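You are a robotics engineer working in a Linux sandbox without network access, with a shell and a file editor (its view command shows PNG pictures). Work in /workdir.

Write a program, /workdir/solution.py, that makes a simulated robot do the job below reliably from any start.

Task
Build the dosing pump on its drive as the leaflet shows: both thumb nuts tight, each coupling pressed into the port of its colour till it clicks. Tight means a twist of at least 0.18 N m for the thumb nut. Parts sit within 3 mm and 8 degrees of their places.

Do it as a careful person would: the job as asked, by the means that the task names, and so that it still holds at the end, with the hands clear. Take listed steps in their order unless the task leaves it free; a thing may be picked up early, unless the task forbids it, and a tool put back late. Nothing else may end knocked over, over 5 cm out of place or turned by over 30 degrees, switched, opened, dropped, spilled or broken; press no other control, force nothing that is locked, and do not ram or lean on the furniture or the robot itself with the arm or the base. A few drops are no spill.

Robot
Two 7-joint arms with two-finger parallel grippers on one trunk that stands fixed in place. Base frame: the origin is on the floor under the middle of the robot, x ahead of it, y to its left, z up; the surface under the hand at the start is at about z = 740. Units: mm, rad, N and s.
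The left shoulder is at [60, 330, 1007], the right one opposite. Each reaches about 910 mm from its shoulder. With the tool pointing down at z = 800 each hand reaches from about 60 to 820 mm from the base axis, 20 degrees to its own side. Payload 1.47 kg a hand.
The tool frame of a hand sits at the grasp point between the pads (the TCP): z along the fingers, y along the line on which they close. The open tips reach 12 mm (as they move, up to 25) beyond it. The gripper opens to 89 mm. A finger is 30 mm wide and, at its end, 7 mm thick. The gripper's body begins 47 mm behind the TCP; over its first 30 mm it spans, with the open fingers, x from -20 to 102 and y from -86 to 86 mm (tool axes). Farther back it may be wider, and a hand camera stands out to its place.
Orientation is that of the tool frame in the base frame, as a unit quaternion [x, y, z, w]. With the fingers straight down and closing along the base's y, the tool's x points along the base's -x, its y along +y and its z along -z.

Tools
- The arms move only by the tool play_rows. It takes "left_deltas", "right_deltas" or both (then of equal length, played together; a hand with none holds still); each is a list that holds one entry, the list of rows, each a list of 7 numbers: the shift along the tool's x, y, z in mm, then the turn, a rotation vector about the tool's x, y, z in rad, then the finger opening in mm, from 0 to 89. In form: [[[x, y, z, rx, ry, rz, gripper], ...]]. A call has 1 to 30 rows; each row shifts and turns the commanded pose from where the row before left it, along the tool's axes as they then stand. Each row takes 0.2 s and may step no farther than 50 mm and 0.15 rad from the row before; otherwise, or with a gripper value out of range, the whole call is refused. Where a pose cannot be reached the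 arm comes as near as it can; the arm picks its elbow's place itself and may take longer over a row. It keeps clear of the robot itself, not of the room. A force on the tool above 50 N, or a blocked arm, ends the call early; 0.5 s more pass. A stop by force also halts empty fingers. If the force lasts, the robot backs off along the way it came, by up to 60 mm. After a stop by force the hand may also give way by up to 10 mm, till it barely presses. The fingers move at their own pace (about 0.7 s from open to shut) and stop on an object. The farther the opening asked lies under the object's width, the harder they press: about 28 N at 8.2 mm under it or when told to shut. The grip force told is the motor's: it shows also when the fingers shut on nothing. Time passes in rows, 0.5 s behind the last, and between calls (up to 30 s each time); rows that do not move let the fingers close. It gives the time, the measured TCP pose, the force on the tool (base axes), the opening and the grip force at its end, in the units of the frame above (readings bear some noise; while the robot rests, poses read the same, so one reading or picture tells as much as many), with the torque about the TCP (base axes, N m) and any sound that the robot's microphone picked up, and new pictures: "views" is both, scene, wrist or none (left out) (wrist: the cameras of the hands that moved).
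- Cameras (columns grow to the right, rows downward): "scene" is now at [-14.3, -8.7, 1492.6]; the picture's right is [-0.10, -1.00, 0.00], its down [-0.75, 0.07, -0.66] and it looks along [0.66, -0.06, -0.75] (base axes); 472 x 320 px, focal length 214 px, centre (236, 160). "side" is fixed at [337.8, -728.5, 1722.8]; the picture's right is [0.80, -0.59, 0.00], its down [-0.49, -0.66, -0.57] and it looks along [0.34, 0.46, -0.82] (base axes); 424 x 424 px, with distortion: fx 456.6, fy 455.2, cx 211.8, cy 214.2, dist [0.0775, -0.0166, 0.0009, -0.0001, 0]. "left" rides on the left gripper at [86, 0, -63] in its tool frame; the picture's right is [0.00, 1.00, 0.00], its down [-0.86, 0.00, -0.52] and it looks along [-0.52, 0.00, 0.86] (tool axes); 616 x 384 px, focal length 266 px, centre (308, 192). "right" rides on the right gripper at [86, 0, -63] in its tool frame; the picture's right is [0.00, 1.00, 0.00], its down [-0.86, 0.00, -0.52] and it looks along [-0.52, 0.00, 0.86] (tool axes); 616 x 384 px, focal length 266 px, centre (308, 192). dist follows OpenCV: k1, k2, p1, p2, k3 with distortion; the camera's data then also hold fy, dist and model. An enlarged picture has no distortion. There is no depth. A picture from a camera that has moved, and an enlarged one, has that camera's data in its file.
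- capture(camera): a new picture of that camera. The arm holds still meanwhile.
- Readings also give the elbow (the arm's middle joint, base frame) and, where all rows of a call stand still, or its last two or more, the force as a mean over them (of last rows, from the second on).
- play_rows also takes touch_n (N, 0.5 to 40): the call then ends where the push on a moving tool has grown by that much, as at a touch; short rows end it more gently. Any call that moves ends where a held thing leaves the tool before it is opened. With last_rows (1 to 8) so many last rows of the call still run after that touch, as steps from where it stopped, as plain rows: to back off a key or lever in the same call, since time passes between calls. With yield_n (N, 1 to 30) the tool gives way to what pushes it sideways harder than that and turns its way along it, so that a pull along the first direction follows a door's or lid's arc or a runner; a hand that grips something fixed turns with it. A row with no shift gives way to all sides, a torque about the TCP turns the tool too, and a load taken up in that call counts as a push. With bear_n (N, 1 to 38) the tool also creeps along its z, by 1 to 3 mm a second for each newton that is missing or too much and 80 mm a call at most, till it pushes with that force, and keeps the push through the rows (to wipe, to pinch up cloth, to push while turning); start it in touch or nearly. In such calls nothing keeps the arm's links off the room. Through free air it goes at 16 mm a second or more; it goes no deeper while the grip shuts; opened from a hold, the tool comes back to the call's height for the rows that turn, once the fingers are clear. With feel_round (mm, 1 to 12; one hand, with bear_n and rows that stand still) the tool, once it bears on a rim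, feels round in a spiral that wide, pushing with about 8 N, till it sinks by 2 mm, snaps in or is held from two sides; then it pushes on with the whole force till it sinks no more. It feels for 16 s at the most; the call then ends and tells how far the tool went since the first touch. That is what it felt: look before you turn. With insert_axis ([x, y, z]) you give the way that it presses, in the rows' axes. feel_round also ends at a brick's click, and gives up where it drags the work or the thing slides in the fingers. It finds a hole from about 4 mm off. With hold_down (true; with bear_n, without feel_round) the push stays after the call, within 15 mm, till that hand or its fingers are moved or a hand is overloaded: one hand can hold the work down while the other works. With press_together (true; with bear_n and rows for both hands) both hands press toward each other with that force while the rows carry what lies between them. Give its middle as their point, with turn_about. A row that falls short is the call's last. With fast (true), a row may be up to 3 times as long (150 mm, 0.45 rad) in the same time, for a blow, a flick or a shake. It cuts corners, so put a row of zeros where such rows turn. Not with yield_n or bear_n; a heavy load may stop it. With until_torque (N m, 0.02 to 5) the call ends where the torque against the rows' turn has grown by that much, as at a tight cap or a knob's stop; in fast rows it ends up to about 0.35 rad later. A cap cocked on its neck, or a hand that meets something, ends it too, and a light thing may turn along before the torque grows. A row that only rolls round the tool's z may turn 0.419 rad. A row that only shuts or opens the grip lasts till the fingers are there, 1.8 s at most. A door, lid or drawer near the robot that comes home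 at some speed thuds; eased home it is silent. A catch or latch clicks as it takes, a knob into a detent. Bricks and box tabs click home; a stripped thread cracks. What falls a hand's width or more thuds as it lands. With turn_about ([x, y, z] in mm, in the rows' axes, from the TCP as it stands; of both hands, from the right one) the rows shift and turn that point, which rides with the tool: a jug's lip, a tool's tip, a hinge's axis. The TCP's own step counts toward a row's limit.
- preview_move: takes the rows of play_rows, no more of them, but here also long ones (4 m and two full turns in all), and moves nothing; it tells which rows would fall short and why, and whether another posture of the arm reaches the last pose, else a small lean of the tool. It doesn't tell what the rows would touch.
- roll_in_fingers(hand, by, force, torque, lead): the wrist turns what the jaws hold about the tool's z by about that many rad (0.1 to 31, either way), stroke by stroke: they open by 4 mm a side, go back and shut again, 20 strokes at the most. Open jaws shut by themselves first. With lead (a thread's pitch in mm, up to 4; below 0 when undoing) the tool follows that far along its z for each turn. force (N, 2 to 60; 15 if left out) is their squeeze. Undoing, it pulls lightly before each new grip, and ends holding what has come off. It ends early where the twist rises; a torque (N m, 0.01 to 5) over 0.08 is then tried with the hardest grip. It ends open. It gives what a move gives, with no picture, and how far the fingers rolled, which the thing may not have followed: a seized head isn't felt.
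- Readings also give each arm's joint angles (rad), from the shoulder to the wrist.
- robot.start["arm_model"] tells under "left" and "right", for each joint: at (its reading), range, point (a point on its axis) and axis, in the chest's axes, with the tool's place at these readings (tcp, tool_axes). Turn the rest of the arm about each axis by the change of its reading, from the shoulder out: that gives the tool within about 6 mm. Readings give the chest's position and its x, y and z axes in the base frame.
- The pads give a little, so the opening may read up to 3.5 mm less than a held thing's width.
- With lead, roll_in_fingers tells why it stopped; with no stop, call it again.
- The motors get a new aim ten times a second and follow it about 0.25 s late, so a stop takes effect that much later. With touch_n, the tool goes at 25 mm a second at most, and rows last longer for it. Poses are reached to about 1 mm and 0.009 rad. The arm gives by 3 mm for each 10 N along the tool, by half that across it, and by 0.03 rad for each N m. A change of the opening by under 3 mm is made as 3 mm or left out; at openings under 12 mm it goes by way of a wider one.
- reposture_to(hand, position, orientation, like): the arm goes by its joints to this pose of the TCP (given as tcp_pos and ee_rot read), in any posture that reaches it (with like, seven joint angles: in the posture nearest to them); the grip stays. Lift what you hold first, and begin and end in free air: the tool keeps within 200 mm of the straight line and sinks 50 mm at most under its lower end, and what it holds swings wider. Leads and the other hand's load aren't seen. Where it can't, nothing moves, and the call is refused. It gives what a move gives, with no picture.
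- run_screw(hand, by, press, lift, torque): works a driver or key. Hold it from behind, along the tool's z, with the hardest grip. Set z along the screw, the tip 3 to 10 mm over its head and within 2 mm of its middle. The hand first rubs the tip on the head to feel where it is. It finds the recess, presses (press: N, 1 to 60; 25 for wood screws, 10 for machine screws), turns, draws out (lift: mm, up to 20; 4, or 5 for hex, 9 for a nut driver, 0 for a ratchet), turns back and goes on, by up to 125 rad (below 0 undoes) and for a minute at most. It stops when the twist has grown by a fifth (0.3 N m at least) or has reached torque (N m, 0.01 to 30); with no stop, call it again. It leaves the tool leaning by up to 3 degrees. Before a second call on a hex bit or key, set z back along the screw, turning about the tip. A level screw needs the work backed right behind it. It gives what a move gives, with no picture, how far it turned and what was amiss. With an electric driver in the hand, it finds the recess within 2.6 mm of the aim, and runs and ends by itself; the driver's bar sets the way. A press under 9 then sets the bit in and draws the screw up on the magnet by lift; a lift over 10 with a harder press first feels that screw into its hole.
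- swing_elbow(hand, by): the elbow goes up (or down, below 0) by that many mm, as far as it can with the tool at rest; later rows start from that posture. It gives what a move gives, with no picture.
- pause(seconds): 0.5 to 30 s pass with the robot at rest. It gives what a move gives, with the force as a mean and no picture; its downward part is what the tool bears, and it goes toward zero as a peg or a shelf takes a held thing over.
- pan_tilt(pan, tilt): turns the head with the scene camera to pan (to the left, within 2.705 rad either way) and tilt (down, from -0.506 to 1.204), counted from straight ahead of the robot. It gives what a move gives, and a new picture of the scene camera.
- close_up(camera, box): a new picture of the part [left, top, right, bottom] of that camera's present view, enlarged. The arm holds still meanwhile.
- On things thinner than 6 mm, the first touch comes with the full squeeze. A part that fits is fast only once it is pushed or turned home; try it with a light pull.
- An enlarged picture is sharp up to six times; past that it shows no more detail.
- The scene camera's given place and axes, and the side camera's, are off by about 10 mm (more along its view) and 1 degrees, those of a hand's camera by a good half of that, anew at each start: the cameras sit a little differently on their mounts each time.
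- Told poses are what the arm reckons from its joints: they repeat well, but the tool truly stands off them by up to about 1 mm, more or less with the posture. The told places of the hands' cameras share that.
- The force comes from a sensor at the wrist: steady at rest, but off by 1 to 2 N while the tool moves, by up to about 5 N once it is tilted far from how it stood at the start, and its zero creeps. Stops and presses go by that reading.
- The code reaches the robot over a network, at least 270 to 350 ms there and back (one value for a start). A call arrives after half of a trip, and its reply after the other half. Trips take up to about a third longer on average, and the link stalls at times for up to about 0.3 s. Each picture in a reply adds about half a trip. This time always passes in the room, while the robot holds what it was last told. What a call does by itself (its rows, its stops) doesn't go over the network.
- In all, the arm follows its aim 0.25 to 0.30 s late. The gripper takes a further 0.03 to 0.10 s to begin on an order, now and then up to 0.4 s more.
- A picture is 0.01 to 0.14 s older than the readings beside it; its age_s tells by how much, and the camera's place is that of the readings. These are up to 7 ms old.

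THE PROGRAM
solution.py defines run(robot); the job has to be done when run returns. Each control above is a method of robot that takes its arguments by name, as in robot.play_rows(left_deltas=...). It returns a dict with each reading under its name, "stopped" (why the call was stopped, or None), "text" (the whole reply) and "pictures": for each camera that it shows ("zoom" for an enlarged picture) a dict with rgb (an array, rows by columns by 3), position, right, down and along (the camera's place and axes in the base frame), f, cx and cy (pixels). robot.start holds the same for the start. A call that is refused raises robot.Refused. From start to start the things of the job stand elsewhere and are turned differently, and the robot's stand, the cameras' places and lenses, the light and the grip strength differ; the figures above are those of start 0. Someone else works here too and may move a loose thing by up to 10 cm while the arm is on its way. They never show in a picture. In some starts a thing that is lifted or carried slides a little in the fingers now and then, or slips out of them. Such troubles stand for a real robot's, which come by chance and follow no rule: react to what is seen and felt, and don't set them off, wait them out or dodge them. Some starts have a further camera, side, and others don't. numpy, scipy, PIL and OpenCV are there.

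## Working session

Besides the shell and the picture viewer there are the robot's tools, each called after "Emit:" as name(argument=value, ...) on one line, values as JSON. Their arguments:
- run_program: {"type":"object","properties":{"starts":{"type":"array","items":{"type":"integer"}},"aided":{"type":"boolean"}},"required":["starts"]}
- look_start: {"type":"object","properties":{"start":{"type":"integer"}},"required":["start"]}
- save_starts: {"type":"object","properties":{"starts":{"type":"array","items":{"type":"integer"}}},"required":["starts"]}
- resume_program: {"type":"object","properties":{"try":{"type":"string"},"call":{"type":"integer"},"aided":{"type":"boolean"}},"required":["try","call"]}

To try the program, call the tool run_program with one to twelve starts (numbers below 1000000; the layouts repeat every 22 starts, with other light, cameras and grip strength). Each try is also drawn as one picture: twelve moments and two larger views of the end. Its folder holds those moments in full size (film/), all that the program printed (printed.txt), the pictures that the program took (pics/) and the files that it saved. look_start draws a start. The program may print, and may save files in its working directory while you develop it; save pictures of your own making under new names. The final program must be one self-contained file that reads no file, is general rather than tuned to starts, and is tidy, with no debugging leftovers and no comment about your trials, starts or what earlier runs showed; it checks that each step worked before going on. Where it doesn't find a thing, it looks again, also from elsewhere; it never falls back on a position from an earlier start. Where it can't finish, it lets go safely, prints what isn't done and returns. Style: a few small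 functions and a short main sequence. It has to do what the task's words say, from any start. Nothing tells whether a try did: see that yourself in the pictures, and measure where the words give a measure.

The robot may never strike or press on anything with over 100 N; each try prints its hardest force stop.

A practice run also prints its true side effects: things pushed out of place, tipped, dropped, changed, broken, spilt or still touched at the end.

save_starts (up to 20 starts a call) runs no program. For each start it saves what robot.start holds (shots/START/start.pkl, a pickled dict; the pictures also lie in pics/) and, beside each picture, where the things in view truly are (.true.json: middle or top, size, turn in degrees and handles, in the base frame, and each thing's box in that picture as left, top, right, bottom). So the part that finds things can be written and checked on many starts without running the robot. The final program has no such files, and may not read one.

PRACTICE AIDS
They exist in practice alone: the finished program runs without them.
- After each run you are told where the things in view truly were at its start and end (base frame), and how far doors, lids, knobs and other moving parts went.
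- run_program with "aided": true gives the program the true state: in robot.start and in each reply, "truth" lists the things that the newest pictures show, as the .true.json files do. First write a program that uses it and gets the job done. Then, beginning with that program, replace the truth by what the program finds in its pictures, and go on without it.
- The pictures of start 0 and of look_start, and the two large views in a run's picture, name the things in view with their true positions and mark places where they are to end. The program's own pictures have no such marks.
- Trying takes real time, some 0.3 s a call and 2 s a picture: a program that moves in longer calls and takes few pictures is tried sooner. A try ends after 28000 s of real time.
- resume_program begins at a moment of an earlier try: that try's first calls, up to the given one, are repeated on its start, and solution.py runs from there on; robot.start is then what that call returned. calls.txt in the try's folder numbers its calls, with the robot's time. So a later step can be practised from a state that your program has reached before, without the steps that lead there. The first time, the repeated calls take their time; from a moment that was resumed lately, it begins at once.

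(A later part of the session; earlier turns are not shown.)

```bash
cd /workdir/dev; ls; wc -l src/*.py; cat tumble.py; cat build.sh
```

```text
ba.py
ba2.py
base.py
bias.py
brief.py
build.sh
calls.py
carries.py
d.sh
drive0.pkl
drops.py
ed.py
feels.py
final_v1.py
finger.pkl
grid.py
kin.py
m_drive.py
m_finger.py
m_nut.py
m_nut2.py
m_parts.py
m_parts2.py
mk_cases.py
mk_cases2.py
mk_surveys.py
mock.py
multi.py
nuts.py
off.py
resume.py
resume_at.py
see.py
sheet.py
show.py
slips.py
sol.py
src
src_v1
story.py
t_calib.py
t_drive.py
t_find.py
t_inspect.py
t_inspect2.py
t_load.py
t_lying.py
t_nutpose.py
t_nutpose2.py
t_plan.py
t_plan2.py
t_tumble.py
tail.py
tr.py
truth.py
tumble.py
worlds0.pkl
worlds1.pkl
x_drop.py
x_one.py
x_survey.py
x_tip.py
  273 src/1_geometry.py
  152 src/2_vision.py
  169 src/3_arm.py
  224 src/4_find.py
  169 src/5_plan.py
  619 src/6_job.py
 1606 total
from sol import *
import sol,os
P=dict(EW=2,REM=2,OFF=0.25,NONE=0.5,SL=0.5,CW=1,ALL=0.0,N=400,K=300,LO=0.7,CAP=1,MIN=1.0); P.update(eval('dict(%s)'%os.environ.get('P','')))

def edge_distances(view, known):
    """For eight directions, how many mm each pixel is from an edge across it that no known thing accounts for."""
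    image, scale = np.uint8(cv2.GaussianBlur(np.sqrt(view.rgb + 8.0) * 15, (0, 0), 1)), view.f / (view.eye[2] - TABLE)
    free = np.ones(image.shape[:2], np.uint8)
    for thing in known:
        pixels = view.pixels(apply(thing.pose, thing.shape.points[view.visible(thing, known)]))
        free[tuple(pixels.round().astype(int).T[::-1])] = 0
    edges = (cv2.Canny(image, 12, 30, L2gradient=True) > 0) & (cv2.distanceTransform(free, cv2.DIST_L2, 3) >= P['REM'] * scale)
    slope = cv2.Sobel(image, cv2.CV_32F, 1, 0) + 1j * cv2.Sobel(image, cv2.CV_32F, 0, 1)
    along = -(slope ** 2).sum(2)
    masks = [edges & (abs(np.angle(along * np.exp(-2j * np.pi * n / 8))) < 40 * DEG) for n in range(8)]
    return np.array([cv2.distanceTransform(np.uint8(~mask), cv2.DIST_L2, 3).clip(0, 999) for mask in masks]) / scale

def likeness(shape, poses, sights, ground, slack):
    groups = [np.flatnonzero(shape.colours == colour) for colour in np.unique(shape.colours)]
    skin = np.concatenate([group[::int((len(group) * len(shape.skin)) ** 0.5 / 120) + 1] for group in groups])
    edges = np.cumsum(shape.lengths * shape.crease)
    edges = np.searchsorted(edges, np.linspace(1, edges[-1] - 1, 150))
    body, score = apply_each(poses, shape.skin[skin]), 0
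    A=AGREE.copy(); A[:,NONE]=P['NONE']; A=np.minimum(A,P['CAP'])
    for view, colours, distances in sights:
        def index(pixels):
            return tuple(np.clip(pixels + 0.5, 0, np.add(colours.shape[::-1], -1)).astype(int).transpose(2, 0, 1)[::-1])
        eyes = apply_each(inv(poses), view.eye[None])[:, 0]
        pixels = view.pixels(body)
        agreement = A[shape.colours[skin], colours[index(pixels)]] * view.within(pixels)
        score += P['CW']*np.average(agreement, axis=1, weights=(eyes @ shape.outward[skin].T > 0) + 1e-3)
        a, b = (eyes @ n[edges].T > (n * shape.points)[edges].sum(1) for n in shape.normals)
        pixels, ahead = (view.pixels(apply_each(poses, (shape.points + k * shape.tangents)[edges])) for k in (0, 0.1))
        way = np.round(np.angle((ahead - pixels) @ (1, 1j)) * 8 / np.pi).astype(int) % 8
        hits = view.within(pixels) / (1 + (distances[(way, *index(pixels))] / (P['MIN']+2*slack*P['SL'])) ** 2)
        score += 2*P['EW']*((hits - P['OFF']) * ((a != b)+P['ALL']*(a&b))).mean(1)
    gaps = body[..., 2] - ground[cells(body)]
    return score / len(sights) - 2 * (gaps < -2).mean(1) - np.maximum(gaps.min(1) - 3, 0) / 100

def tumbled(kind, sights, ground, near):
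    shape = SHAPES[kind]
    poses, radius = np.array(list(guesses(shape, [s[:2] for s in sights], near, P['N'])))[:, None], norm(shape.box[0] - shape.middle)
    for count, step in zip(np.geomspace(P['K'], 4, 28).astype(int), np.geomspace(radius/5, P['LO'], 28)):
        scores = likeness(shape, poses.reshape(-1, 4, 4), sights, ground, step / 2).reshape(poses.shape[:2])
        kept = np.argsort(-scores.max(1))[:count]
        steps = RANDOM.normal(0, step, (min(2400 // count, 60), 6))
        steps *= RANDOM.random(steps.shape) < np.linspace(0, 1, len(steps))[:, None] ** 0.5
        poses = poses[kept, scores.argmax(1)[kept], None] @ np.array(
            [pose(step[:3]) @ turned_about(shape.middle, 2 * step[3:] / radius) for step in steps])
    flipped = kind == "housing" and poses[0, 0, 2, 2] < 0
    return scores.max(),Thing(kind, poses[0, 0] @ turned_about(shape.middle, (np.pi * flipped, 0, 0)))
#!/bin/bash
# build.sh [extra files...] : dev build;  build.sh final : tidy build
cd /workdir/dev
if [ "$1" = final ]; then cat src/[0-9]*.py | grep -v '#dev$' > ../solution.py
else cat src/[0-9]*.py "$@" tail.py > ../solution.py; fi
(cat src/[0-9]*.py; printf '\ndef LOG(*a): print(*["%%.2f" %% x if isinstance(x, (float, np.floating)) else x for x in a])\ndef NOTE(*a): pass\ndef MARK(*a): pass\n') > sol.py
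python3 -m py_compile ../solution.py && wc -l ../solution.py
```

```bash
cd /workdir/dev; cat src/1_geometry.py src/2_vision.py
```

```text
"""Builds the dosing pump on its drive.

Every part has a solid model. The hand cameras find the parts by their colours and measure them by
fitting the models' edges. A part is gripped in a way that fits both where it lies and where it goes,
is measured again in the fingers together with its seat, and is lowered under a force guard.
Lengths are in mm, angles in rad, and poses are 4 x 4 matrices in the base frame.
"""
from contextlib import suppress
from dataclasses import dataclass, replace
from functools import cached_property, reduce
from itertools import product

import cv2
import numpy as np
from numpy.linalg import inv, norm
from scipy.ndimage import binary_erosion, maximum_filter1d, sobel
from scipy.spatial.transform import Rotation

DEG = np.pi / 180
TABLE, FAR_SIDE = 740, 940
NONE, WOOD, DARK, GREY, BLUE, RED, ORANGE, CREAM = range(8)


class Trouble(Exception):
    """A step did not work."""


# ---------------------------------------------------------------- geometry

def pose(xyz=(0, 0, 0), turn=(0, 0, 0)):
    T = np.eye(4)
    T[:3, :3], T[:3, 3] = Rotation.from_rotvec(turn).as_matrix(), xyz
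    return T


def yawed(angle, xyz=(0, 0, 0)):
    return pose(xyz, (0, 0, angle))


def raised(T, height):
    return pose((0, 0, height)) @ T


def apply(T, points):
    return np.asarray(points) @ T[:3, :3].T + T[:3, 3]


def apply_each(poses, points):
    return points @ poses[:, :3, :3].transpose(0, 2, 1) + poses[:, None, :3, 3]


def turned_about(point, turn):
    return pose(point, turn) @ pose(-point)


def turn_of(T):
    return Rotation.from_matrix(T[:3, :3]).as_rotvec()


def unit(v):
    return v / (norm(v, axis=-1, keepdims=True) + 1e-12)


def angle_about(axis, a, b):
    return np.arctan2((np.cross(a, b) * axis).sum(-1), (a * b).sum(-1))


def arc(r, start=0, end=360, at=(0, 0), n=None):
    n = n or int(abs(end - start) / 7.5)
    a = np.linspace(start, end, n + 1)[:n + (end - start < 360)] * DEG
    return np.c_[np.cos(a), np.sin(a)] * r + at


def rect(x0, x1, y0, y1, r=0):
    corners = [(x1 - r, y1 - r), (x0 + r, y1 - r), (x0 + r, y0 + r), (x1 - r, y0 + r)]
    return np.vstack([arc(r, 90 * i, 90 * i + 90, c, 6) if r else c for i, c in enumerate(corners)])


def loft(*levels):
    """A solid through outlines at rising heights; falling heights make a hole."""
    return np.array([np.c_[xy, np.full(len(xy), z)] for xy, z in levels], float)


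def prism(xy, z0, z1):
    return loft((xy, z0), (xy, z1))


def lathe(*profile, at=(0, 0)):
    return loft(*((arc(r, at=at), z) for r, z in profile))


def tube(path, r, z):
    across = unit(np.gradient(path, axis=0))[:, ::-1] * (-1, 1)
    return np.array([np.c_[p + arc(r)[:, :1] * a, z + arc(r)[:, 1]] for p, a in zip(path, across)])


class Shape:
    """Coloured solids, kept as edge samples, as voxels and as points on their skin."""

    def __init__(self, *coloured, cell=0.5):
        self.cell = cell
        solids = [(colour, solid) for colour, *group in coloured for solid in group]
        columns = zip(*(self.mesh_edges(solid) for _, solid in solids))
        start, end, left, right = (np.vstack(column) for column in columns)
        length = norm(end - start, axis=1)
        count = np.maximum(1, np.round(length / 1.2)).astype(int)
        k = np.repeat(np.arange(len(start)), count)
        share = np.concatenate([(np.arange(n) + 0.5) / n for n in count])
        self.points = start[k] + share[:, None] * (end - start)[k]
        self.tangents, self.lengths = unit(end - start)[k], (length / count)[k]
        self.normals = left[k], right[k]
        self.crease = (left[k] * right[k]).sum(1) < 0.9
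        self.box = np.array(list(product(*zip(start.min(0), start.max(0)))))
        self.middle, self.origin = self.box.mean(0), start.min(0) - 2 * cell
        voxels = np.zeros(((start.max(0) - self.origin)[::-1] / cell + 4).astype(int), np.uint8)
        for colour, solid in solids:
            for z, outline in self.slices((solid - self.origin) / self.cell):
                cv2.fillPoly(voxels[z], [np.round(outline * 16).astype(np.int32)], colour, shift=4)
        self.core = binary_erosion(voxels)
        coarse = voxels[::2, ::2, ::2]
        skin = np.nonzero((coarse > 0) & ~binary_erosion(coarse))
        self.skin, self.colours = np.c_[skin[::-1]] * 2 * self.cell + self.origin, coarse[skin]
        self.outward = np.transpose([sobel(-1.0 * (coarse > 0), axis, mode="constant")[skin] for axis in (2, 1, 0)])

    @staticmethod
    def mesh_edges(rings):
        """Both ends of each edge and the normals of the faces beside it."""
        after = np.roll(rings, -1, 1)
        walls = unit(np.cross(after[1:] - rings[:-1], rings[1:] - after[:-1]))
        caps = unit(np.cross(rings, after).sum(1, keepdims=True)) * np.ones_like(rings)
        faces = np.concatenate([-caps[:1], walls, caps[-1:]])
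        pairs = (rings, rings[:-1]), (after, rings[1:]), (faces[:-1], walls), (faces[1:], np.roll(walls, 1, 1))
        return [np.concatenate(pair).reshape(-1, 3) for pair in pairs]

    @staticmethod
    def slices(rings):
        if np.ptp(rings[0, :, 2]) > 1e-6:
            for j in range(rings.shape[1]):
                facing = rings[::-1, rings.shape[1] // 2 - j, :2]
                yield round(rings[0, j, 2]), np.vstack([rings[:, j, :2], facing])
            return
        for a, b in zip(rings[:-1], rings[1:]):
            low, high = sorted((a[0, 2], b[0, 2]))
            for z in range(int(np.ceil(low - 1e-6)), int(high + 1e-6) + 1) if high > low else ():
                yield z, (a + (b - a) * (z - a[0, 2]) / (b[0, 2] - a[0, 2]))[:, :2]

    def holds(self, points):
        i = np.clip(np.round((points - self.origin) / self.cell), 0, np.array(self.core.shape[::-1]) - 1)
        return self.core[tuple(np.moveaxis(i.astype(int), -1, 0)[::-1])]

    def edges_from(self, eye):
        a, b = ((n * (eye - self.points)).sum(1) > 0 for n in self.normals)
        return np.flatnonzero(np.where(self.crease, a | b, a != b))


# ---------------------------------------------------------------- the parts
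# A part's origin lies at its bottom, on the axis of the shaft or pin; x points to the housing's arc.

DECK, BARB = 55, 32.9
STUDS = [(0, 58), (0, -58)]
PINS = arc(23, 45, 405, n=4)
PORTS = {"inlet coupling": (-59, 30), "outlet coupling": (-59, -30)}
ROUND = ("roller", "nut", *PORTS)
FLANGE = np.vstack([arc(4, 180, 270, (-38.8, -65.7), 6), arc(4, 270, 360, (9.9, -65.7), 6),
                    arc(53.3, -74.8, 74.8, n=30), arc(4, 0, 90, (9.9, 65.7), 6), arc(4, 90, 180, (-38.8, 65.7), 6)])


def square(half, r=0):
    return rect(-half, half, -half, half, r)


def holes(r, height, places):
    return (NONE, *(lathe((r, height), (r, 0), at=p) for p in places))


def coupling(colour):
    body = lathe((7.7, 0), (8.3, 0.6), (8.3, 17.3), (7.7, 17.9), (3.5, 17.9), (3.5, 22),
                 (4.5, 22), (3.15, 27), (4.5, 27), (3.15, BARB))
    return Shape((GREY, lathe((2.9, -13.9), (3.9, -12.9), (3.9, 0))), (colour, body))


SHAPES = {
    "drive": Shape(
        (DARK, prism(rect(-12, 12, -100, 100), 0, 4)),
        (GREY, prism(rect(-85.5, 63.5, -77.7, 77.7), 0, DECK - 0.2),
         loft((square(3.7), DECK), (square(3.7), DECK + 16.4), (square(2.4), DECK + 17.9)),
         *(lathe((2.8, DECK), (2.8, DECK + 46.5), (2, DECK + 47.3), at=p) for p in STUDS)),
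        (DARK, *(prism(rib, DECK, DECK + 4.4) for rib in (
            rect(-78, -75, -19.7, 19.7), rect(-72.5, -48.9, 51.5, 55), rect(-72.5, -48.9, -55, -51.5))))),
    "rotor": Shape(
        (DARK, lathe((32, 0), (32, 3.4)), prism(square(7.3, 2), 3.4, 20.2),
         *(lathe((2.45, 3.4), (2.45, 24.8), (1.3, 26), at=p) for p in PINS)),
        (NONE, prism(square(4.45), 20.2, 0))),
    "roller": Shape(
        (ORANGE, lathe((8.5, 0), (8.9, 0.4), (8.9, 15.6), (8.5, 16))),
        (NONE, lathe((4.1, 16), (2.75, 14.8), (2.75, 1.2), (4.1, 0)))),
    "plate": Shape(
        (GREY, prism(square(23.4, 7.1), 0, 3.6), lathe((7.9, 3.6), (7.9, 17.7), (6, 20))), holes(3.1, 3.6, PINS)),
    "housing": Shape(
        (BLUE, prism(np.vstack([FLANGE, (-42.8, 42.5), arc(42.5, 90, -90, n=36), (-42.8, -42.5)]), 0, 27)),
        holes(3.4, 27, STUDS)),
    "cassette": Shape(
        (CREAM, tube(np.vstack([(-45, -37.3), arc(37.3, -90, 90), (-45, 37.3)]), 4, 11.8)),
        (DARK, prism(rect(-72.8, -45, -50, 50, 3), 0, 23.4)),
        *((c, lathe((12.5, 23), (12.5, 24), at=p)) for c, p in zip((BLUE, RED), PORTS.values())),
        holes(3.95, 24, PORTS.values())),
    "cover": Shape(
        (GREY, prism(FLANGE, 0, 5.1)), (DARK, lathe((14.6, 5.1), (14.6, 20))),
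        holes(3.4, 5.1, STUDS), holes(8.9, 20, [(0, 0)])),
    "nut": Shape(
        (DARK, lathe((7.5, 0), (7.9, 0.4), (7.9, 5), (11.85, 5), (12.8, 6), (12.8, 15.9), (11.85, 17))),
        (NONE, lathe((3.15, 17), (3.15, 1), (4.25, 0)))),
    "inlet coupling": coupling(BLUE),
    "outlet coupling": coupling(RED),
    "holder": Shape((GREY, prism(rect(-20, 20, -50, 50, 3), 0, 22)), holes(4.8, 22, [(0, 28), (0, -28)])),
    "leaflet": Shape((GREY, loft((rect(0, 130, -210, 210), 0), (rect(126, 130, -210, 210), 265))), cell=2),
    "finger": Shape((DARK, prism(rect(-14.55, 14.55, -38, -1.05, 2.8), 0, 2),
                     prism(rect(-15.6, 15.6, -39, 0.3, 3.6), 2, 6.95),
                     prism(rect(-7.3, 7.3, -44, -7.65, 5.3), 6.95, 13.95))),
    "knuckle": Shape((DARK, loft((rect(-18, 18, -75, -40), 0), (rect(-18, 18, -75, -33), 8),
                                 (rect(-18, 18, -75, -33), 18), (rect(-18, 18, -75, -55), 42)))),
}


@dataclass(eq=False)
class Thing:
    kind: str
    pose: np.ndarray
    on: str = None

    @property
    def shape(self):
        return SHAPES[self.kind]

    @property
    def middle(self):
        return apply(self.pose, self.shape.middle)

    @property
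    def round(self):
        return self.kind in ROUND

    @property
    def lying(self):
        return abs(self.pose[2, 2]) < 0.8

    @property
    def upside_down(self):
        return self.pose[2, 2] < -0.8

    @property
    def askew(self):
        return not self.round and self.pose[2, 2] < np.cos(3 * DEG)

    @property
    def overturned(self):
        return not self.round and self.pose[2, 2] < -0.25

    def inside(self, other):
        return other.shape.holds(apply(inv(other.pose) @ self.pose, self.shape.skin)).mean() > 0.4

    def moved(self, by):
        return replace(self, pose=by @ self.pose)


def tip_depth(opening):
    """How far the fingertips reach beyond the TCP."""
    return np.sqrt(55 ** 2 - (opening / 2 - 9) ** 2) - 29.6


def fingers(tool, opening, pieces=("finger", "knuckle")):
    first = pose((0, opening / 2, tip_depth(opening)), (np.pi / 2, 0, 0)) @ pose(turn=(0, np.pi, 0))
    return [Thing(piece, tool @ yawed(a) @ first) for piece in pieces for a in (0, np.pi)]


# ---------------------------------------------------------------- pictures

SIGHT_STEPS = np.cumsum(np.linspace(0.4, 2.5, 70)) + 0.5
FINE = (1, 0.7, 0.5, 0.4, 0.3, 0.3)


def camera_pose(picture):
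    axes = Rotation.from_matrix(np.c_[picture["right"], picture["down"], picture["along"]])
    return pose(picture["position"], axes.as_rotvec())


def shades(rgb):
    """How light, red and blue each pixel is on a log scale, and the same for the table's wood if enough of it shows."""
    r, g, b = np.log(cv2.GaussianBlur(np.float32(rgb), (0, 0), 0.8) + 8).transpose(2, 0, 1)
    shade, warm = np.array([(r + g + b) / 3, r - g, b - g]), (r - b > 0.3) & (g > 3.9)
    return shade, np.median(shade[:, warm], axis=1)[:, None, None] if warm.mean() > 0.12 else None


class View:
    """A picture with the pose of its camera, the fingers that stand in it and the shade of the table's wood."""

    def __init__(self, picture, camera, tool, opening, wood=0):
        self.rgb, self.f, self.wood = picture["rgb"], picture["f"], wood
        self.centre = np.array([picture["cx"], picture["cy"]]) - 0.5
        self.pose, self.eye, self.tool = camera, camera[:3, 3], tool
        self.fingers = fingers(tool, opening)
        self.smoothed = {}

    @cached_property
    def colours(self):
        """Each pixel's colour class, judged against the wood of the table."""
        light, red, blue = shades(self.rgb)[0] - self.wood
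        dull = blue - np.maximum(light, 0) / 4 > 0.1
        tests = {BLUE: (red < -0.28) & (blue > 0.45), RED: (red > 0.25) & (blue > 0.1), ORANGE: red > 0.14,
                 DARK: (light < -0.9) | dull & (light < -0.4), GREY: dull}
        return np.select(list(tests.values()), list(tests), WOOD).astype(np.uint8)

    def paint(self, thing):
        """The colour classes that a thing would show, and the share of it that is in the picture."""
        pixels = self.pixels(apply(thing.pose, thing.shape.skin))
        shown = self.within(pixels, 0)
        image = np.zeros(self.rgb.shape[:2], np.uint8)
        image[tuple(pixels[shown].round().astype(int).T[::-1])] = thing.shape.colours[shown]
        gap = int(4 * thing.shape.cell * self.f / norm(thing.middle - self.eye)) | 1
        return cv2.morphologyEx(image, cv2.MORPH_CLOSE, np.ones((gap, gap))), shown.mean()

    def pixels(self, points):
        p = apply(inv(self.pose), points)
        return p[..., :2] / np.maximum(p[..., 2:], 1) * self.f + self.centre

    def on_plane(self, pixels, z):
        rays = np.insert((pixels - self.centre) / self.f, 2, 1, axis=-1) @ self.pose[:3, :3].T
        return self.eye + rays * (z - self.eye[2]) / rays[..., 2:]

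    def within(self, pixels, margin=3):
        return ((pixels > margin) & (pixels < np.array(self.rgb.shape[1::-1]) - 1 - margin)).all(-1)

    def visible(self, thing, others, outline=False):
        """The edge samples of a thing that neither it nor the others hide, or only those on its outline."""
        i = thing.shape.edges_from(apply(inv(thing.pose), self.eye))
        return i[self.in_sight(thing, thing.shape.points[i], others, outline)]

    def in_sight(self, thing, points, others, outline=False):
        points = apply(thing.pose, points)
        rays = points[:, None] + unit(self.eye - points)[:, None] * SIGHT_STEPS[:, None]
        clear = self.within(self.pixels(points))
        if outline:
            clear &= ~thing.shape.holds(apply(inv(thing.pose), 2 * points[:, None] - rays)).any(1)
        for other in [thing, *others, *self.fingers]:
            if norm(other.middle - thing.middle) < 250:
                clear[clear] = ~other.shape.holds(apply(inv(other.pose), rays[clear])).any(1)
        return clear

    def project(self, thing, i):
        """Edge samples in space and in the picture, the way across them there, and the pixels to a mm."""
        points = apply(thing.pose, thing.shape.points[i])
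        pixels = self.pixels(points)
        along = self.pixels(points + thing.shape.tangents[i] @ thing.pose[:3, :3].T * 0.1) - pixels
        return points, pixels, unit(along)[:, ::-1] * (1, -1), self.f / np.median(apply(inv(self.pose), points)[:, 2])

    def sample(self, pixels, blur):
        if blur not in self.smoothed:
            self.smoothed[blur] = cv2.GaussianBlur(np.sqrt(self.rgb + np.float32(8)) * 16, (0, 0), blur)
        return cv2.remap(self.smoothed[blur], np.float32(pixels), None, cv2.INTER_LINEAR,
                         borderMode=cv2.BORDER_REPLICATE)

    def contrast(self, pixels, across, slack):
        """How much the picture changes across each pixel, within so many pixels."""
        blur = max(0.8, round(slack / 2, 1))
        return norm(self.sample(pixels + blur * across, blur) - self.sample(pixels - blur * across, blur), axis=2)

    def nearest_edge(self, pixels, across, reach):
        """How far from each pixel, along the given direction, an edge lies, and how strong it is."""
        blur = max(0.8, round(reach / 6, 1))
        t, dt = np.linspace(-1.5 * reach - 1, 1.5 * reach + 1, 33, retstep=True)
        line, along = pixels[:, None] + t[:, None] * across[:, None], across[:, None, ::-1] * (1.5, -1.5)
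        profile = sum(self.sample(line + k * along, blur) for k in (-1, 0, 1)) / 3
        k = max(1, round(0.7 / dt))
        slope = norm(profile[:, 2 * k:] - profile[:, :-2 * k], axis=2) / (2 * k * dt) * (blur + 0.8)
        a, b, c, t = slope[:, :-2], slope[:, 1:-1], slope[:, 2:], t[k + 1:-k - 1]
        peaks = b * (b >= a) * (b > c)
        best = (np.minimum(peaks, 25 + 0.1 * peaks) * np.exp(-1.1 * (t / reach) ** 2)).argmax(1)
        a, b, c, strength = (v[np.arange(len(best)), best] for v in (a, b, c, peaks))
        return t[best] + dt * np.clip(0.5 * (a - c) / np.minimum(a - 2 * b + c, -1e-6), -1, 1), strength


def best_motion(sights, motions, slack, others=()):
    """Of the given motions, the one that brings the things' outlines within slack of the clearest edges."""
    motions, score = np.array(motions), np.zeros(len(motions))
    for view, thing in sights:
        i = view.visible(thing, others, outline=True)
        i = i[::len(i) // 200 + 1]
        if len(i):
            points, _, across, scale = view.project(thing, i)
            contrast = view.contrast(view.pixels(apply_each(motions, points)), across, slack * scale)
            score += np.tanh(contrast / 80) @ thing.shape.lengths[i]
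    return motions[score.argmax()]


def edge_terms(view, thing, i, frame, reach):
    """Per edge sample: its error in mm, that error's slope over a motion in the frame, and its weight."""
    points, pixels, across, scale = view.project(thing, i)
    reach = max(reach, 1.5 / scale)
    error, strength = view.nearest_edge(pixels, across, reach * scale)
    slope = np.c_[across, -(across * (pixels - view.centre)).sum(1) / view.f]
    slope = slope @ view.pose[:3, :3].T @ frame[:3, :3]
    trust = np.minimum(strength / 20, 1) ** 2 * (strength > 4) / (1 + (2 * error / scale / reach) ** 2) ** 2
    return error / scale, np.c_[slope, np.cross(apply(inv(frame), points), slope)], trust, reach


def fit(sights, frame, spread, reaches, others=()):
    """The motion that lays the things' edges on those in their views, and the share of edges found.

    The spread tells how far that motion may go along and about the axes of the frame.
    """
    x, prior, found = np.zeros(6), 1 / np.square(spread), 0
    for n, reach in enumerate(reaches):
        motion = frame @ pose(x[:3], x[3:]) @ inv(frame)
        if n % 3 == 0:
            samples = [view.visible(thing.moved(motion), others, reach > 2.5) for view, thing in sights]
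        normal, gradient, found, total = np.diag(prior), -prior * x, 0, 1e-9
        for (view, thing), i in zip(sights, samples):
            if len(i):
                error, slope, trust, used = edge_terms(view, thing.moved(motion), i, frame, reach)
                lengths = thing.shape.lengths[i]
                weight = trust * lengths / 15 / (0.06 + 0.08 * used) ** 2
                normal, gradient = normal + slope.T * weight @ slope, gradient + slope.T @ (weight * error)
                found, total = found + trust @ lengths, total + lengths.sum()
        x = x + np.linalg.solve(normal, gradient)
    return frame @ pose(x[:3], x[3:]) @ inv(frame), found / total
```

```bash
cd /workdir/dev; cat src/4_find.py
```

```text
# ---------------------------------------------------------------- finding things

# How well a colour class that is seen (columns) agrees with one that is expected (rows).
AGREE = np.array([[0, 0, 0, 0, 0, 0, 0],
                  [0.3, 1, -1, -1, -1, -1, -1],
                  [0, -1, 1, 0.4, -1, -1, -1],
                  [0, -1, 0.3, 1, -1, -1, -1],
                  [0, -1, 0, 0, 1, -1, -1],
                  [0, -1, 0, 0, -1, 1, 0],
                  [0, -1, 0, -0.5, -1, 0, 1],
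                  [0, 0.6, -1, 1, -1, -1, -1]])
# The least score of a thing that is found, and the least share of edges of a held part that is made out.
SURE, MADE_OUT = 0.88, 0.27
# For each kind, large ones first: how many there are, the colours to spot it by, the turn that leaves it alike.
KINDS = {"drive": (1, [GREY], 360), "leaflet": (1, [GREY], 360), "housing": (1, [BLUE], 360),
         "cassette": (1, [RED], 360), "cover": (1, [DARK], 360), "holder": (1, [GREY], 180),
         "rotor": (1, [DARK, GREY], 90), "plate": (1, [GREY], 90), "inlet coupling": (1, [BLUE], 360),
         "outlet coupling": (1, [RED], 360), "nut": (2, [DARK, GREY], 0), "roller": (4, [ORANGE], 0)}
RANDOM = np.random.default_rng(0)
# Turns that only the edges tell apart.
LOOK_ALIKE = {"drive": range(0, 360, 90), "rotor": range(-44, 45, 8), "lying nut": range(0, 360, 20)}


def resting(kind):
    """The ways a thing of this kind comes to rest on a flat top, the usual one first."""
    tips = {"roller": (0, 90), "nut": (0, 90, 48, 180), **dict.fromkeys(PORTS, (90,))}.get(kind, (0,))
    poses = [pose(turn=(0, a * DEG, 0)) @ pose(-SHAPES[kind].middle * (0, 0, 1)) for a in tips]
    return [raised(T, -apply(T, SHAPES[kind].points)[:, 2].min()) for T in poses]


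def unexplained(view, known, kind=None):
    """The view's colour classes without what the fingers and the known things cover.

    If a kind is given, the pump's parts count as ground, and its colours are kept where they are not theirs too.
    """
    def painted(things):
        return reduce(lambda below, above: np.where(above, above, below), (view.paint(thing)[0] for thing in things))

    def near(mask):
        return cv2.dilate(np.uint8(mask), np.ones((3, 3))) > 0

    colours, ground = view.colours, [thing for thing in known if kind and thing.kind != "leaflet"]
    if ground:
        expected = painted(ground)
        colours = np.where(near(expected), WOOD, colours)
        for colour in np.unique(SHAPES[kind].colours):
            colours = np.where(view.colours == colour, np.where(near(expected == colour), NONE, colour), colours)
    return np.where(near(painted(thing for thing in [*known, *view.fingers] if thing not in ground)), NONE, colours)


def shows(view, thing, others):
    """The share of a thing's visible skin that has the thing's colours in the view."""
    step = len(thing.shape.skin) // 1500 + 1
    skin, colours = thing.shape.skin[::step], thing.shape.colours[::step]
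    seen = view.in_sight(thing, skin, others)
    x, y = view.pixels(apply(thing.pose, skin[seen])).round().astype(int).T
    weight = np.bincount(colours[seen])[colours[seen]] ** -0.5
    return np.maximum(AGREE[colours[seen], view.colours[y, x]], 0) @ weight / (weight.sum() + 1e-9)


def match(view, colours, thing, search):
    """How well a thing agrees with the colours when shifted by up to so many pixels, and the shifted thing."""
    image, shown = view.paint(thing)
    inner, outer = (cv2.dilate(image, np.ones((n, n))) > 0 for n in (5, 11))
    image[outer & ~inner] = WOOD
    y, x = (v[::len(v) // 400 + 1] for v in np.nonzero(image))
    if len(x) < 20:
        return 0, thing
    expected = image[y, x]
    weight = np.bincount(expected)[expected] ** -0.5
    shifts = np.array(list(product(range(-search, search + 1, search // 8 + 1), repeat=2)))
    seen = np.pad(colours, search)[y + search + shifts[:, 1:], x + search + shifts[:, :1]]
    scores = AGREE[expected, seen] @ weight / weight.sum()
    shift = shifts[scores > scores.max() - 0.01].mean(0)
    place = view.on_plane(view.pixels(thing.middle) + shift, thing.middle[2])
    return scores.max() * shown, thing.moved(pose(place - thing.middle))


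def best(results):
    return max(results, key=lambda result: result[0])


def spot(kind, rest, view, colours, ground):
    """Everything in a view that might be a thing of this kind resting that way on the ground, with its score."""
    _, classes, alike = KINDS[kind]
    _, _, stats, centres = cv2.connectedComponentsWithStats(np.uint8(np.isin(colours, classes)))
    patch = apply(rest, SHAPES[kind].skin[np.isin(SHAPES[kind].colours, classes)])
    footprint = np.unique(patch[:, :2].round(), axis=0)
    anchor = np.r_[footprint.mean(0), np.percentile(patch[:, 2], 70)]
    turns = range(0, 360 if Thing(kind, rest).lying else alike or 1, 10)
    for area, centre in zip(stats[1:, cv2.CC_STAT_AREA], centres[1:]):
        ray = view.on_plane(centre, np.arange(TABLE + 110, TABLE - 1, -1)[:, None] + anchor[2])
        level = ground[cells(ray)][np.argmax(ground[cells(ray)] >= ray[:, 2] - anchor[2] - 0.5)]
        place = view.on_plane(centre, level + anchor[2])
        scale = view.f / max(1, (place - view.eye) @ view.pose[:3, 2])
        if place[0] < FAR_SIDE and 0.3 < area / scale ** 2 / len(footprint) < 3.5:
            tries = [Thing(kind, yawed(a * DEG, place) @ pose(-anchor) @ rest) for a in turns]
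            yield best(match(view, colours, thing, int(area ** 0.5 / 4) + 2) for thing in tries)


def likeness(shape, poses, sights, ground, slack):
    """For many poses of a shape, how well it agrees with the views in colours and outline and rests on the ground."""
    groups = [np.flatnonzero(shape.colours == colour) for colour in np.unique(shape.colours)]
    skin = np.concatenate([group[::int((len(group) * len(shape.skin)) ** 0.5 / 120) + 1] for group in groups])
    edges = np.cumsum(shape.lengths * shape.crease)
    edges = np.searchsorted(edges, np.linspace(1, edges[-1] - 1, 150))
    body, score = apply_each(poses, shape.skin[skin]), 0
    for view, colours in sights:
        eyes = apply_each(inv(poses), view.eye[None])[:, 0]
        x, y = np.clip(view.pixels(body) + 1.5, 0, np.add(colours.shape[::-1], 1)).astype(int).transpose(2, 0, 1)
        agreement = AGREE[shape.colours[skin], np.pad(colours, 1)[y, x]]
        score += np.average(agreement, axis=1, weights=(eyes @ shape.outward[skin].T > 0) + 1e-3)
        a, b = (eyes @ n[edges].T > (n * shape.points)[edges].sum(1) for n in shape.normals)
        pixels, ahead = (view.pixels(apply_each(poses, (shape.points + k * shape.tangents)[edges])) for k in (0, 0.1))
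        across = unit(ahead - pixels)[..., ::-1] * (1, -1)
        contrast = view.contrast(pixels, across, slack * view.f / (view.eye[2] - TABLE)) * view.within(pixels)
        score += np.average(np.tanh(contrast / 40), axis=1, weights=(a != b) + 1e-3)
    gaps = body[..., 2] - ground[cells(body)]
    return score / len(sights) - 2 * (gaps < -2).mean(1) - np.maximum(gaps.min(1) - 3, 0) / 100


def guesses(shape, sights, near, n=400):
    """Random poses, many of them fairly level, that put a point of a shape on a pixel of its colour near a place."""
    for (view, left_over), colour in product(sights, np.unique(shape.colours)):
        for pixels in (np.argwhere(colours == colour)[:, ::-1] for colours in (left_over, view.colours)):
            spots = view.on_plane(pixels, RANDOM.uniform(TABLE, TABLE + 120, (len(pixels), 1)))
            spots = RANDOM.choice(np.vstack([near, spots[norm((spots - near)[:, :2], axis=1) < 250]]), n)
            turns = Rotation.from_quat(RANDOM.normal(0, RANDOM.lognormal((0, 0.7), 1, (n, 2)).repeat(2, 1)))
            points = RANDOM.choice(shape.skin[shape.colours == colour], n)
            yield from map(pose, spots - turns.apply(points), turns.as_rotvec())


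def tumbled(kind, sights, ground, near):
    """How a large part that fell near a place most likely lies, any way up: the best guesses are varied and culled."""
    shape, sights = SHAPES[kind], sorted(sights, key=lambda sight: norm(sight[0].eye - near + (60, 0, 0)))[:4]
    poses, radius = np.array(list(guesses(shape, sights, near)))[:, None], norm(shape.box[0] - shape.middle)
    for count, step in zip(np.geomspace(300, 4, 28).astype(int), np.geomspace(14, 0.7, 28)):
        scores = likeness(shape, poses.reshape(-1, 4, 4), sights, ground, step / 2).reshape(poses.shape[:2])
        kept = np.argsort(-scores.max(1))[:count]
        steps = RANDOM.normal(0, step, (min(2400 // count, 60), 6))
        steps *= RANDOM.random(steps.shape) < np.linspace(0, 1, len(steps))[:, None] ** 0.5
        poses = poses[kept, scores.argmax(1)[kept], None] @ np.array(
            [pose(step[:3]) @ turned_about(shape.middle, 2 * step[3:] / radius) for step in steps])
    flipped = kind == "housing" and poses[0, 0, 2, 2] < 0
    return Thing(kind, poses[0, 0] @ turned_about(shape.middle, (np.pi * flipped, 0, 0)))


def settle(thing, views, others, reaches=(5, 4, 3, 2, 1.5, 1), level=True):
    """The share of a thing's edges found in the views, and the thing fitted to them, on a level top or freely."""
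    spread = (5, 5, *((0.3, 1e-3, 1e-3) if level else (5, 0.2, 0.2)), 1e-3 if thing.round and not thing.lying else 0.2)
    motion, found = fit([(view, thing) for view in views], pose(thing.middle), spread, reaches, others)
    return found, thing.moved(motion)


def rate(thing, views, maps, known, level=True):
    """How well a thing, once fitted, agrees with the views in its edges and colours, and the fitted thing."""
    rated, axis = [], np.eye(3)[2] if level else thing.pose[:3, 2]
    for turn in LOOK_ALIKE.get(f"lying {thing.kind}" if thing.lying and level else thing.kind, [0]):
        found, fitted = settle(thing.moved(turned_about(thing.middle, axis * turn * DEG)), views, known, level=level)
        scores = [match(*pair, fitted, 1)[0] for pair in zip(views, maps)]
        rated.append((found + max(scores) + min(0, *scores), fitted))
    return best(rated)


def distinct(results):
    """The scored things, the best first, without those that stand in the place of a better one."""
    kept = []
    for score, thing in sorted(results, key=lambda result: -result[0]):
        if all(norm(thing.middle - other.middle) > 12 for _, other in kept):
            kept.append((score, thing))
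    return kept


def candidates(kind, views, known, on_things):
    """What might be a thing of this kind beside the known ones, or also on them, with its score."""
    maps = [unexplained(view, known, kind if on_things else None) for view in views]
    ground, = relief(known if on_things else [], TABLE, [0])
    rated = []
    for n, rest in enumerate(resting(kind)):
        spotted = [result for pair in zip(views, maps) for result in spot(kind, rest, *pair, ground)]
        for _, thing in distinct(result for result in spotted if result[0] > 0.3):
            score, thing = rate(thing, views, maps, known)
            rated.append((score - 0.05 * (n > 0) - any(thing.inside(other) for other in known), thing))
    LOG('  find', kind, [(round(float(s), 2), t.middle.round().tolist(), round(t.pose[2, 2])) for s, t in sorted(rated, key=lambda r: -r[0])][:7])  #dev
    return rated


def find(kind, views, known, on_things=False):
    """The further things of this kind that the views show, the clearest first."""
    return [thing for score, thing in distinct(candidates(kind, views, known, on_things)) if score > SURE]


def find_fallen(kind, views, known, near):
    """A large part that fell, as it most likely lies: level, or else any way up on or against the known things."""
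    maps, (ground,) = [unexplained(view, known, kind) for view in views], relief(known, TABLE, [0])
    free = [rate(tumbled(kind, zip(views, maps), ground, near), views, maps, known, level=False) for _ in range(3)]
    level = candidates(kind, views, known, on_things=True)
    LOG('  fallen', kind, [(round(float(s), 2), t.middle.round().tolist(), round(np.arccos(min(1, t.pose[2, 2])) / DEG)) for s, t in free + distinct(level)[:2]])  #dev
    return best(level + [(score - 0.05, thing) for score, thing in free])[1]


def find_near(thing, arm, others):
    """The thing as an arm's camera shows it; weaker evidence will do where it is expected."""
    views = [arm.look(apply(thing.pose, thing.shape.box), 25), arm.look()]
    on_things = thing.askew or thing.middle[2] > TABLE + 20
    maps = [unexplained(view, others, thing.kind if on_things else None) for view in views]
    score, seen = rate(thing, views, maps, others, level=thing.round or not on_things)
    LOG('  seen', score, seen.middle, seen.middle - thing.middle)  #dev
    rated = [(score + 0.1, seen), *candidates(thing.kind, views, others, on_things)]
    score, seen = best((score + 0.25 * (norm(seen.middle - thing.middle) < 6), seen) for score, seen in rated)
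    for v in views: NOTE('hover', v, [seen] + others)  #dev
    if score < SURE:
        raise Trouble(f"the {thing.kind} is not where it was")
    return seen


def find_leaflet(views, drive):
    """The leaflet stands somewhere behind the drive, and mostly outside the views."""
    leaflet, maps = Thing("leaflet", drive.pose @ pose((235, 0, 0))), [unexplained(v, [drive]) for v in views]
    for search in (64, 24, 7):
        leaflet = best(match(*pair, leaflet, search) for pair in zip(views, maps))[1]
    return settle(leaflet, views, [], (20, 15, 10, 8, 6, 4, 3))[1]
```

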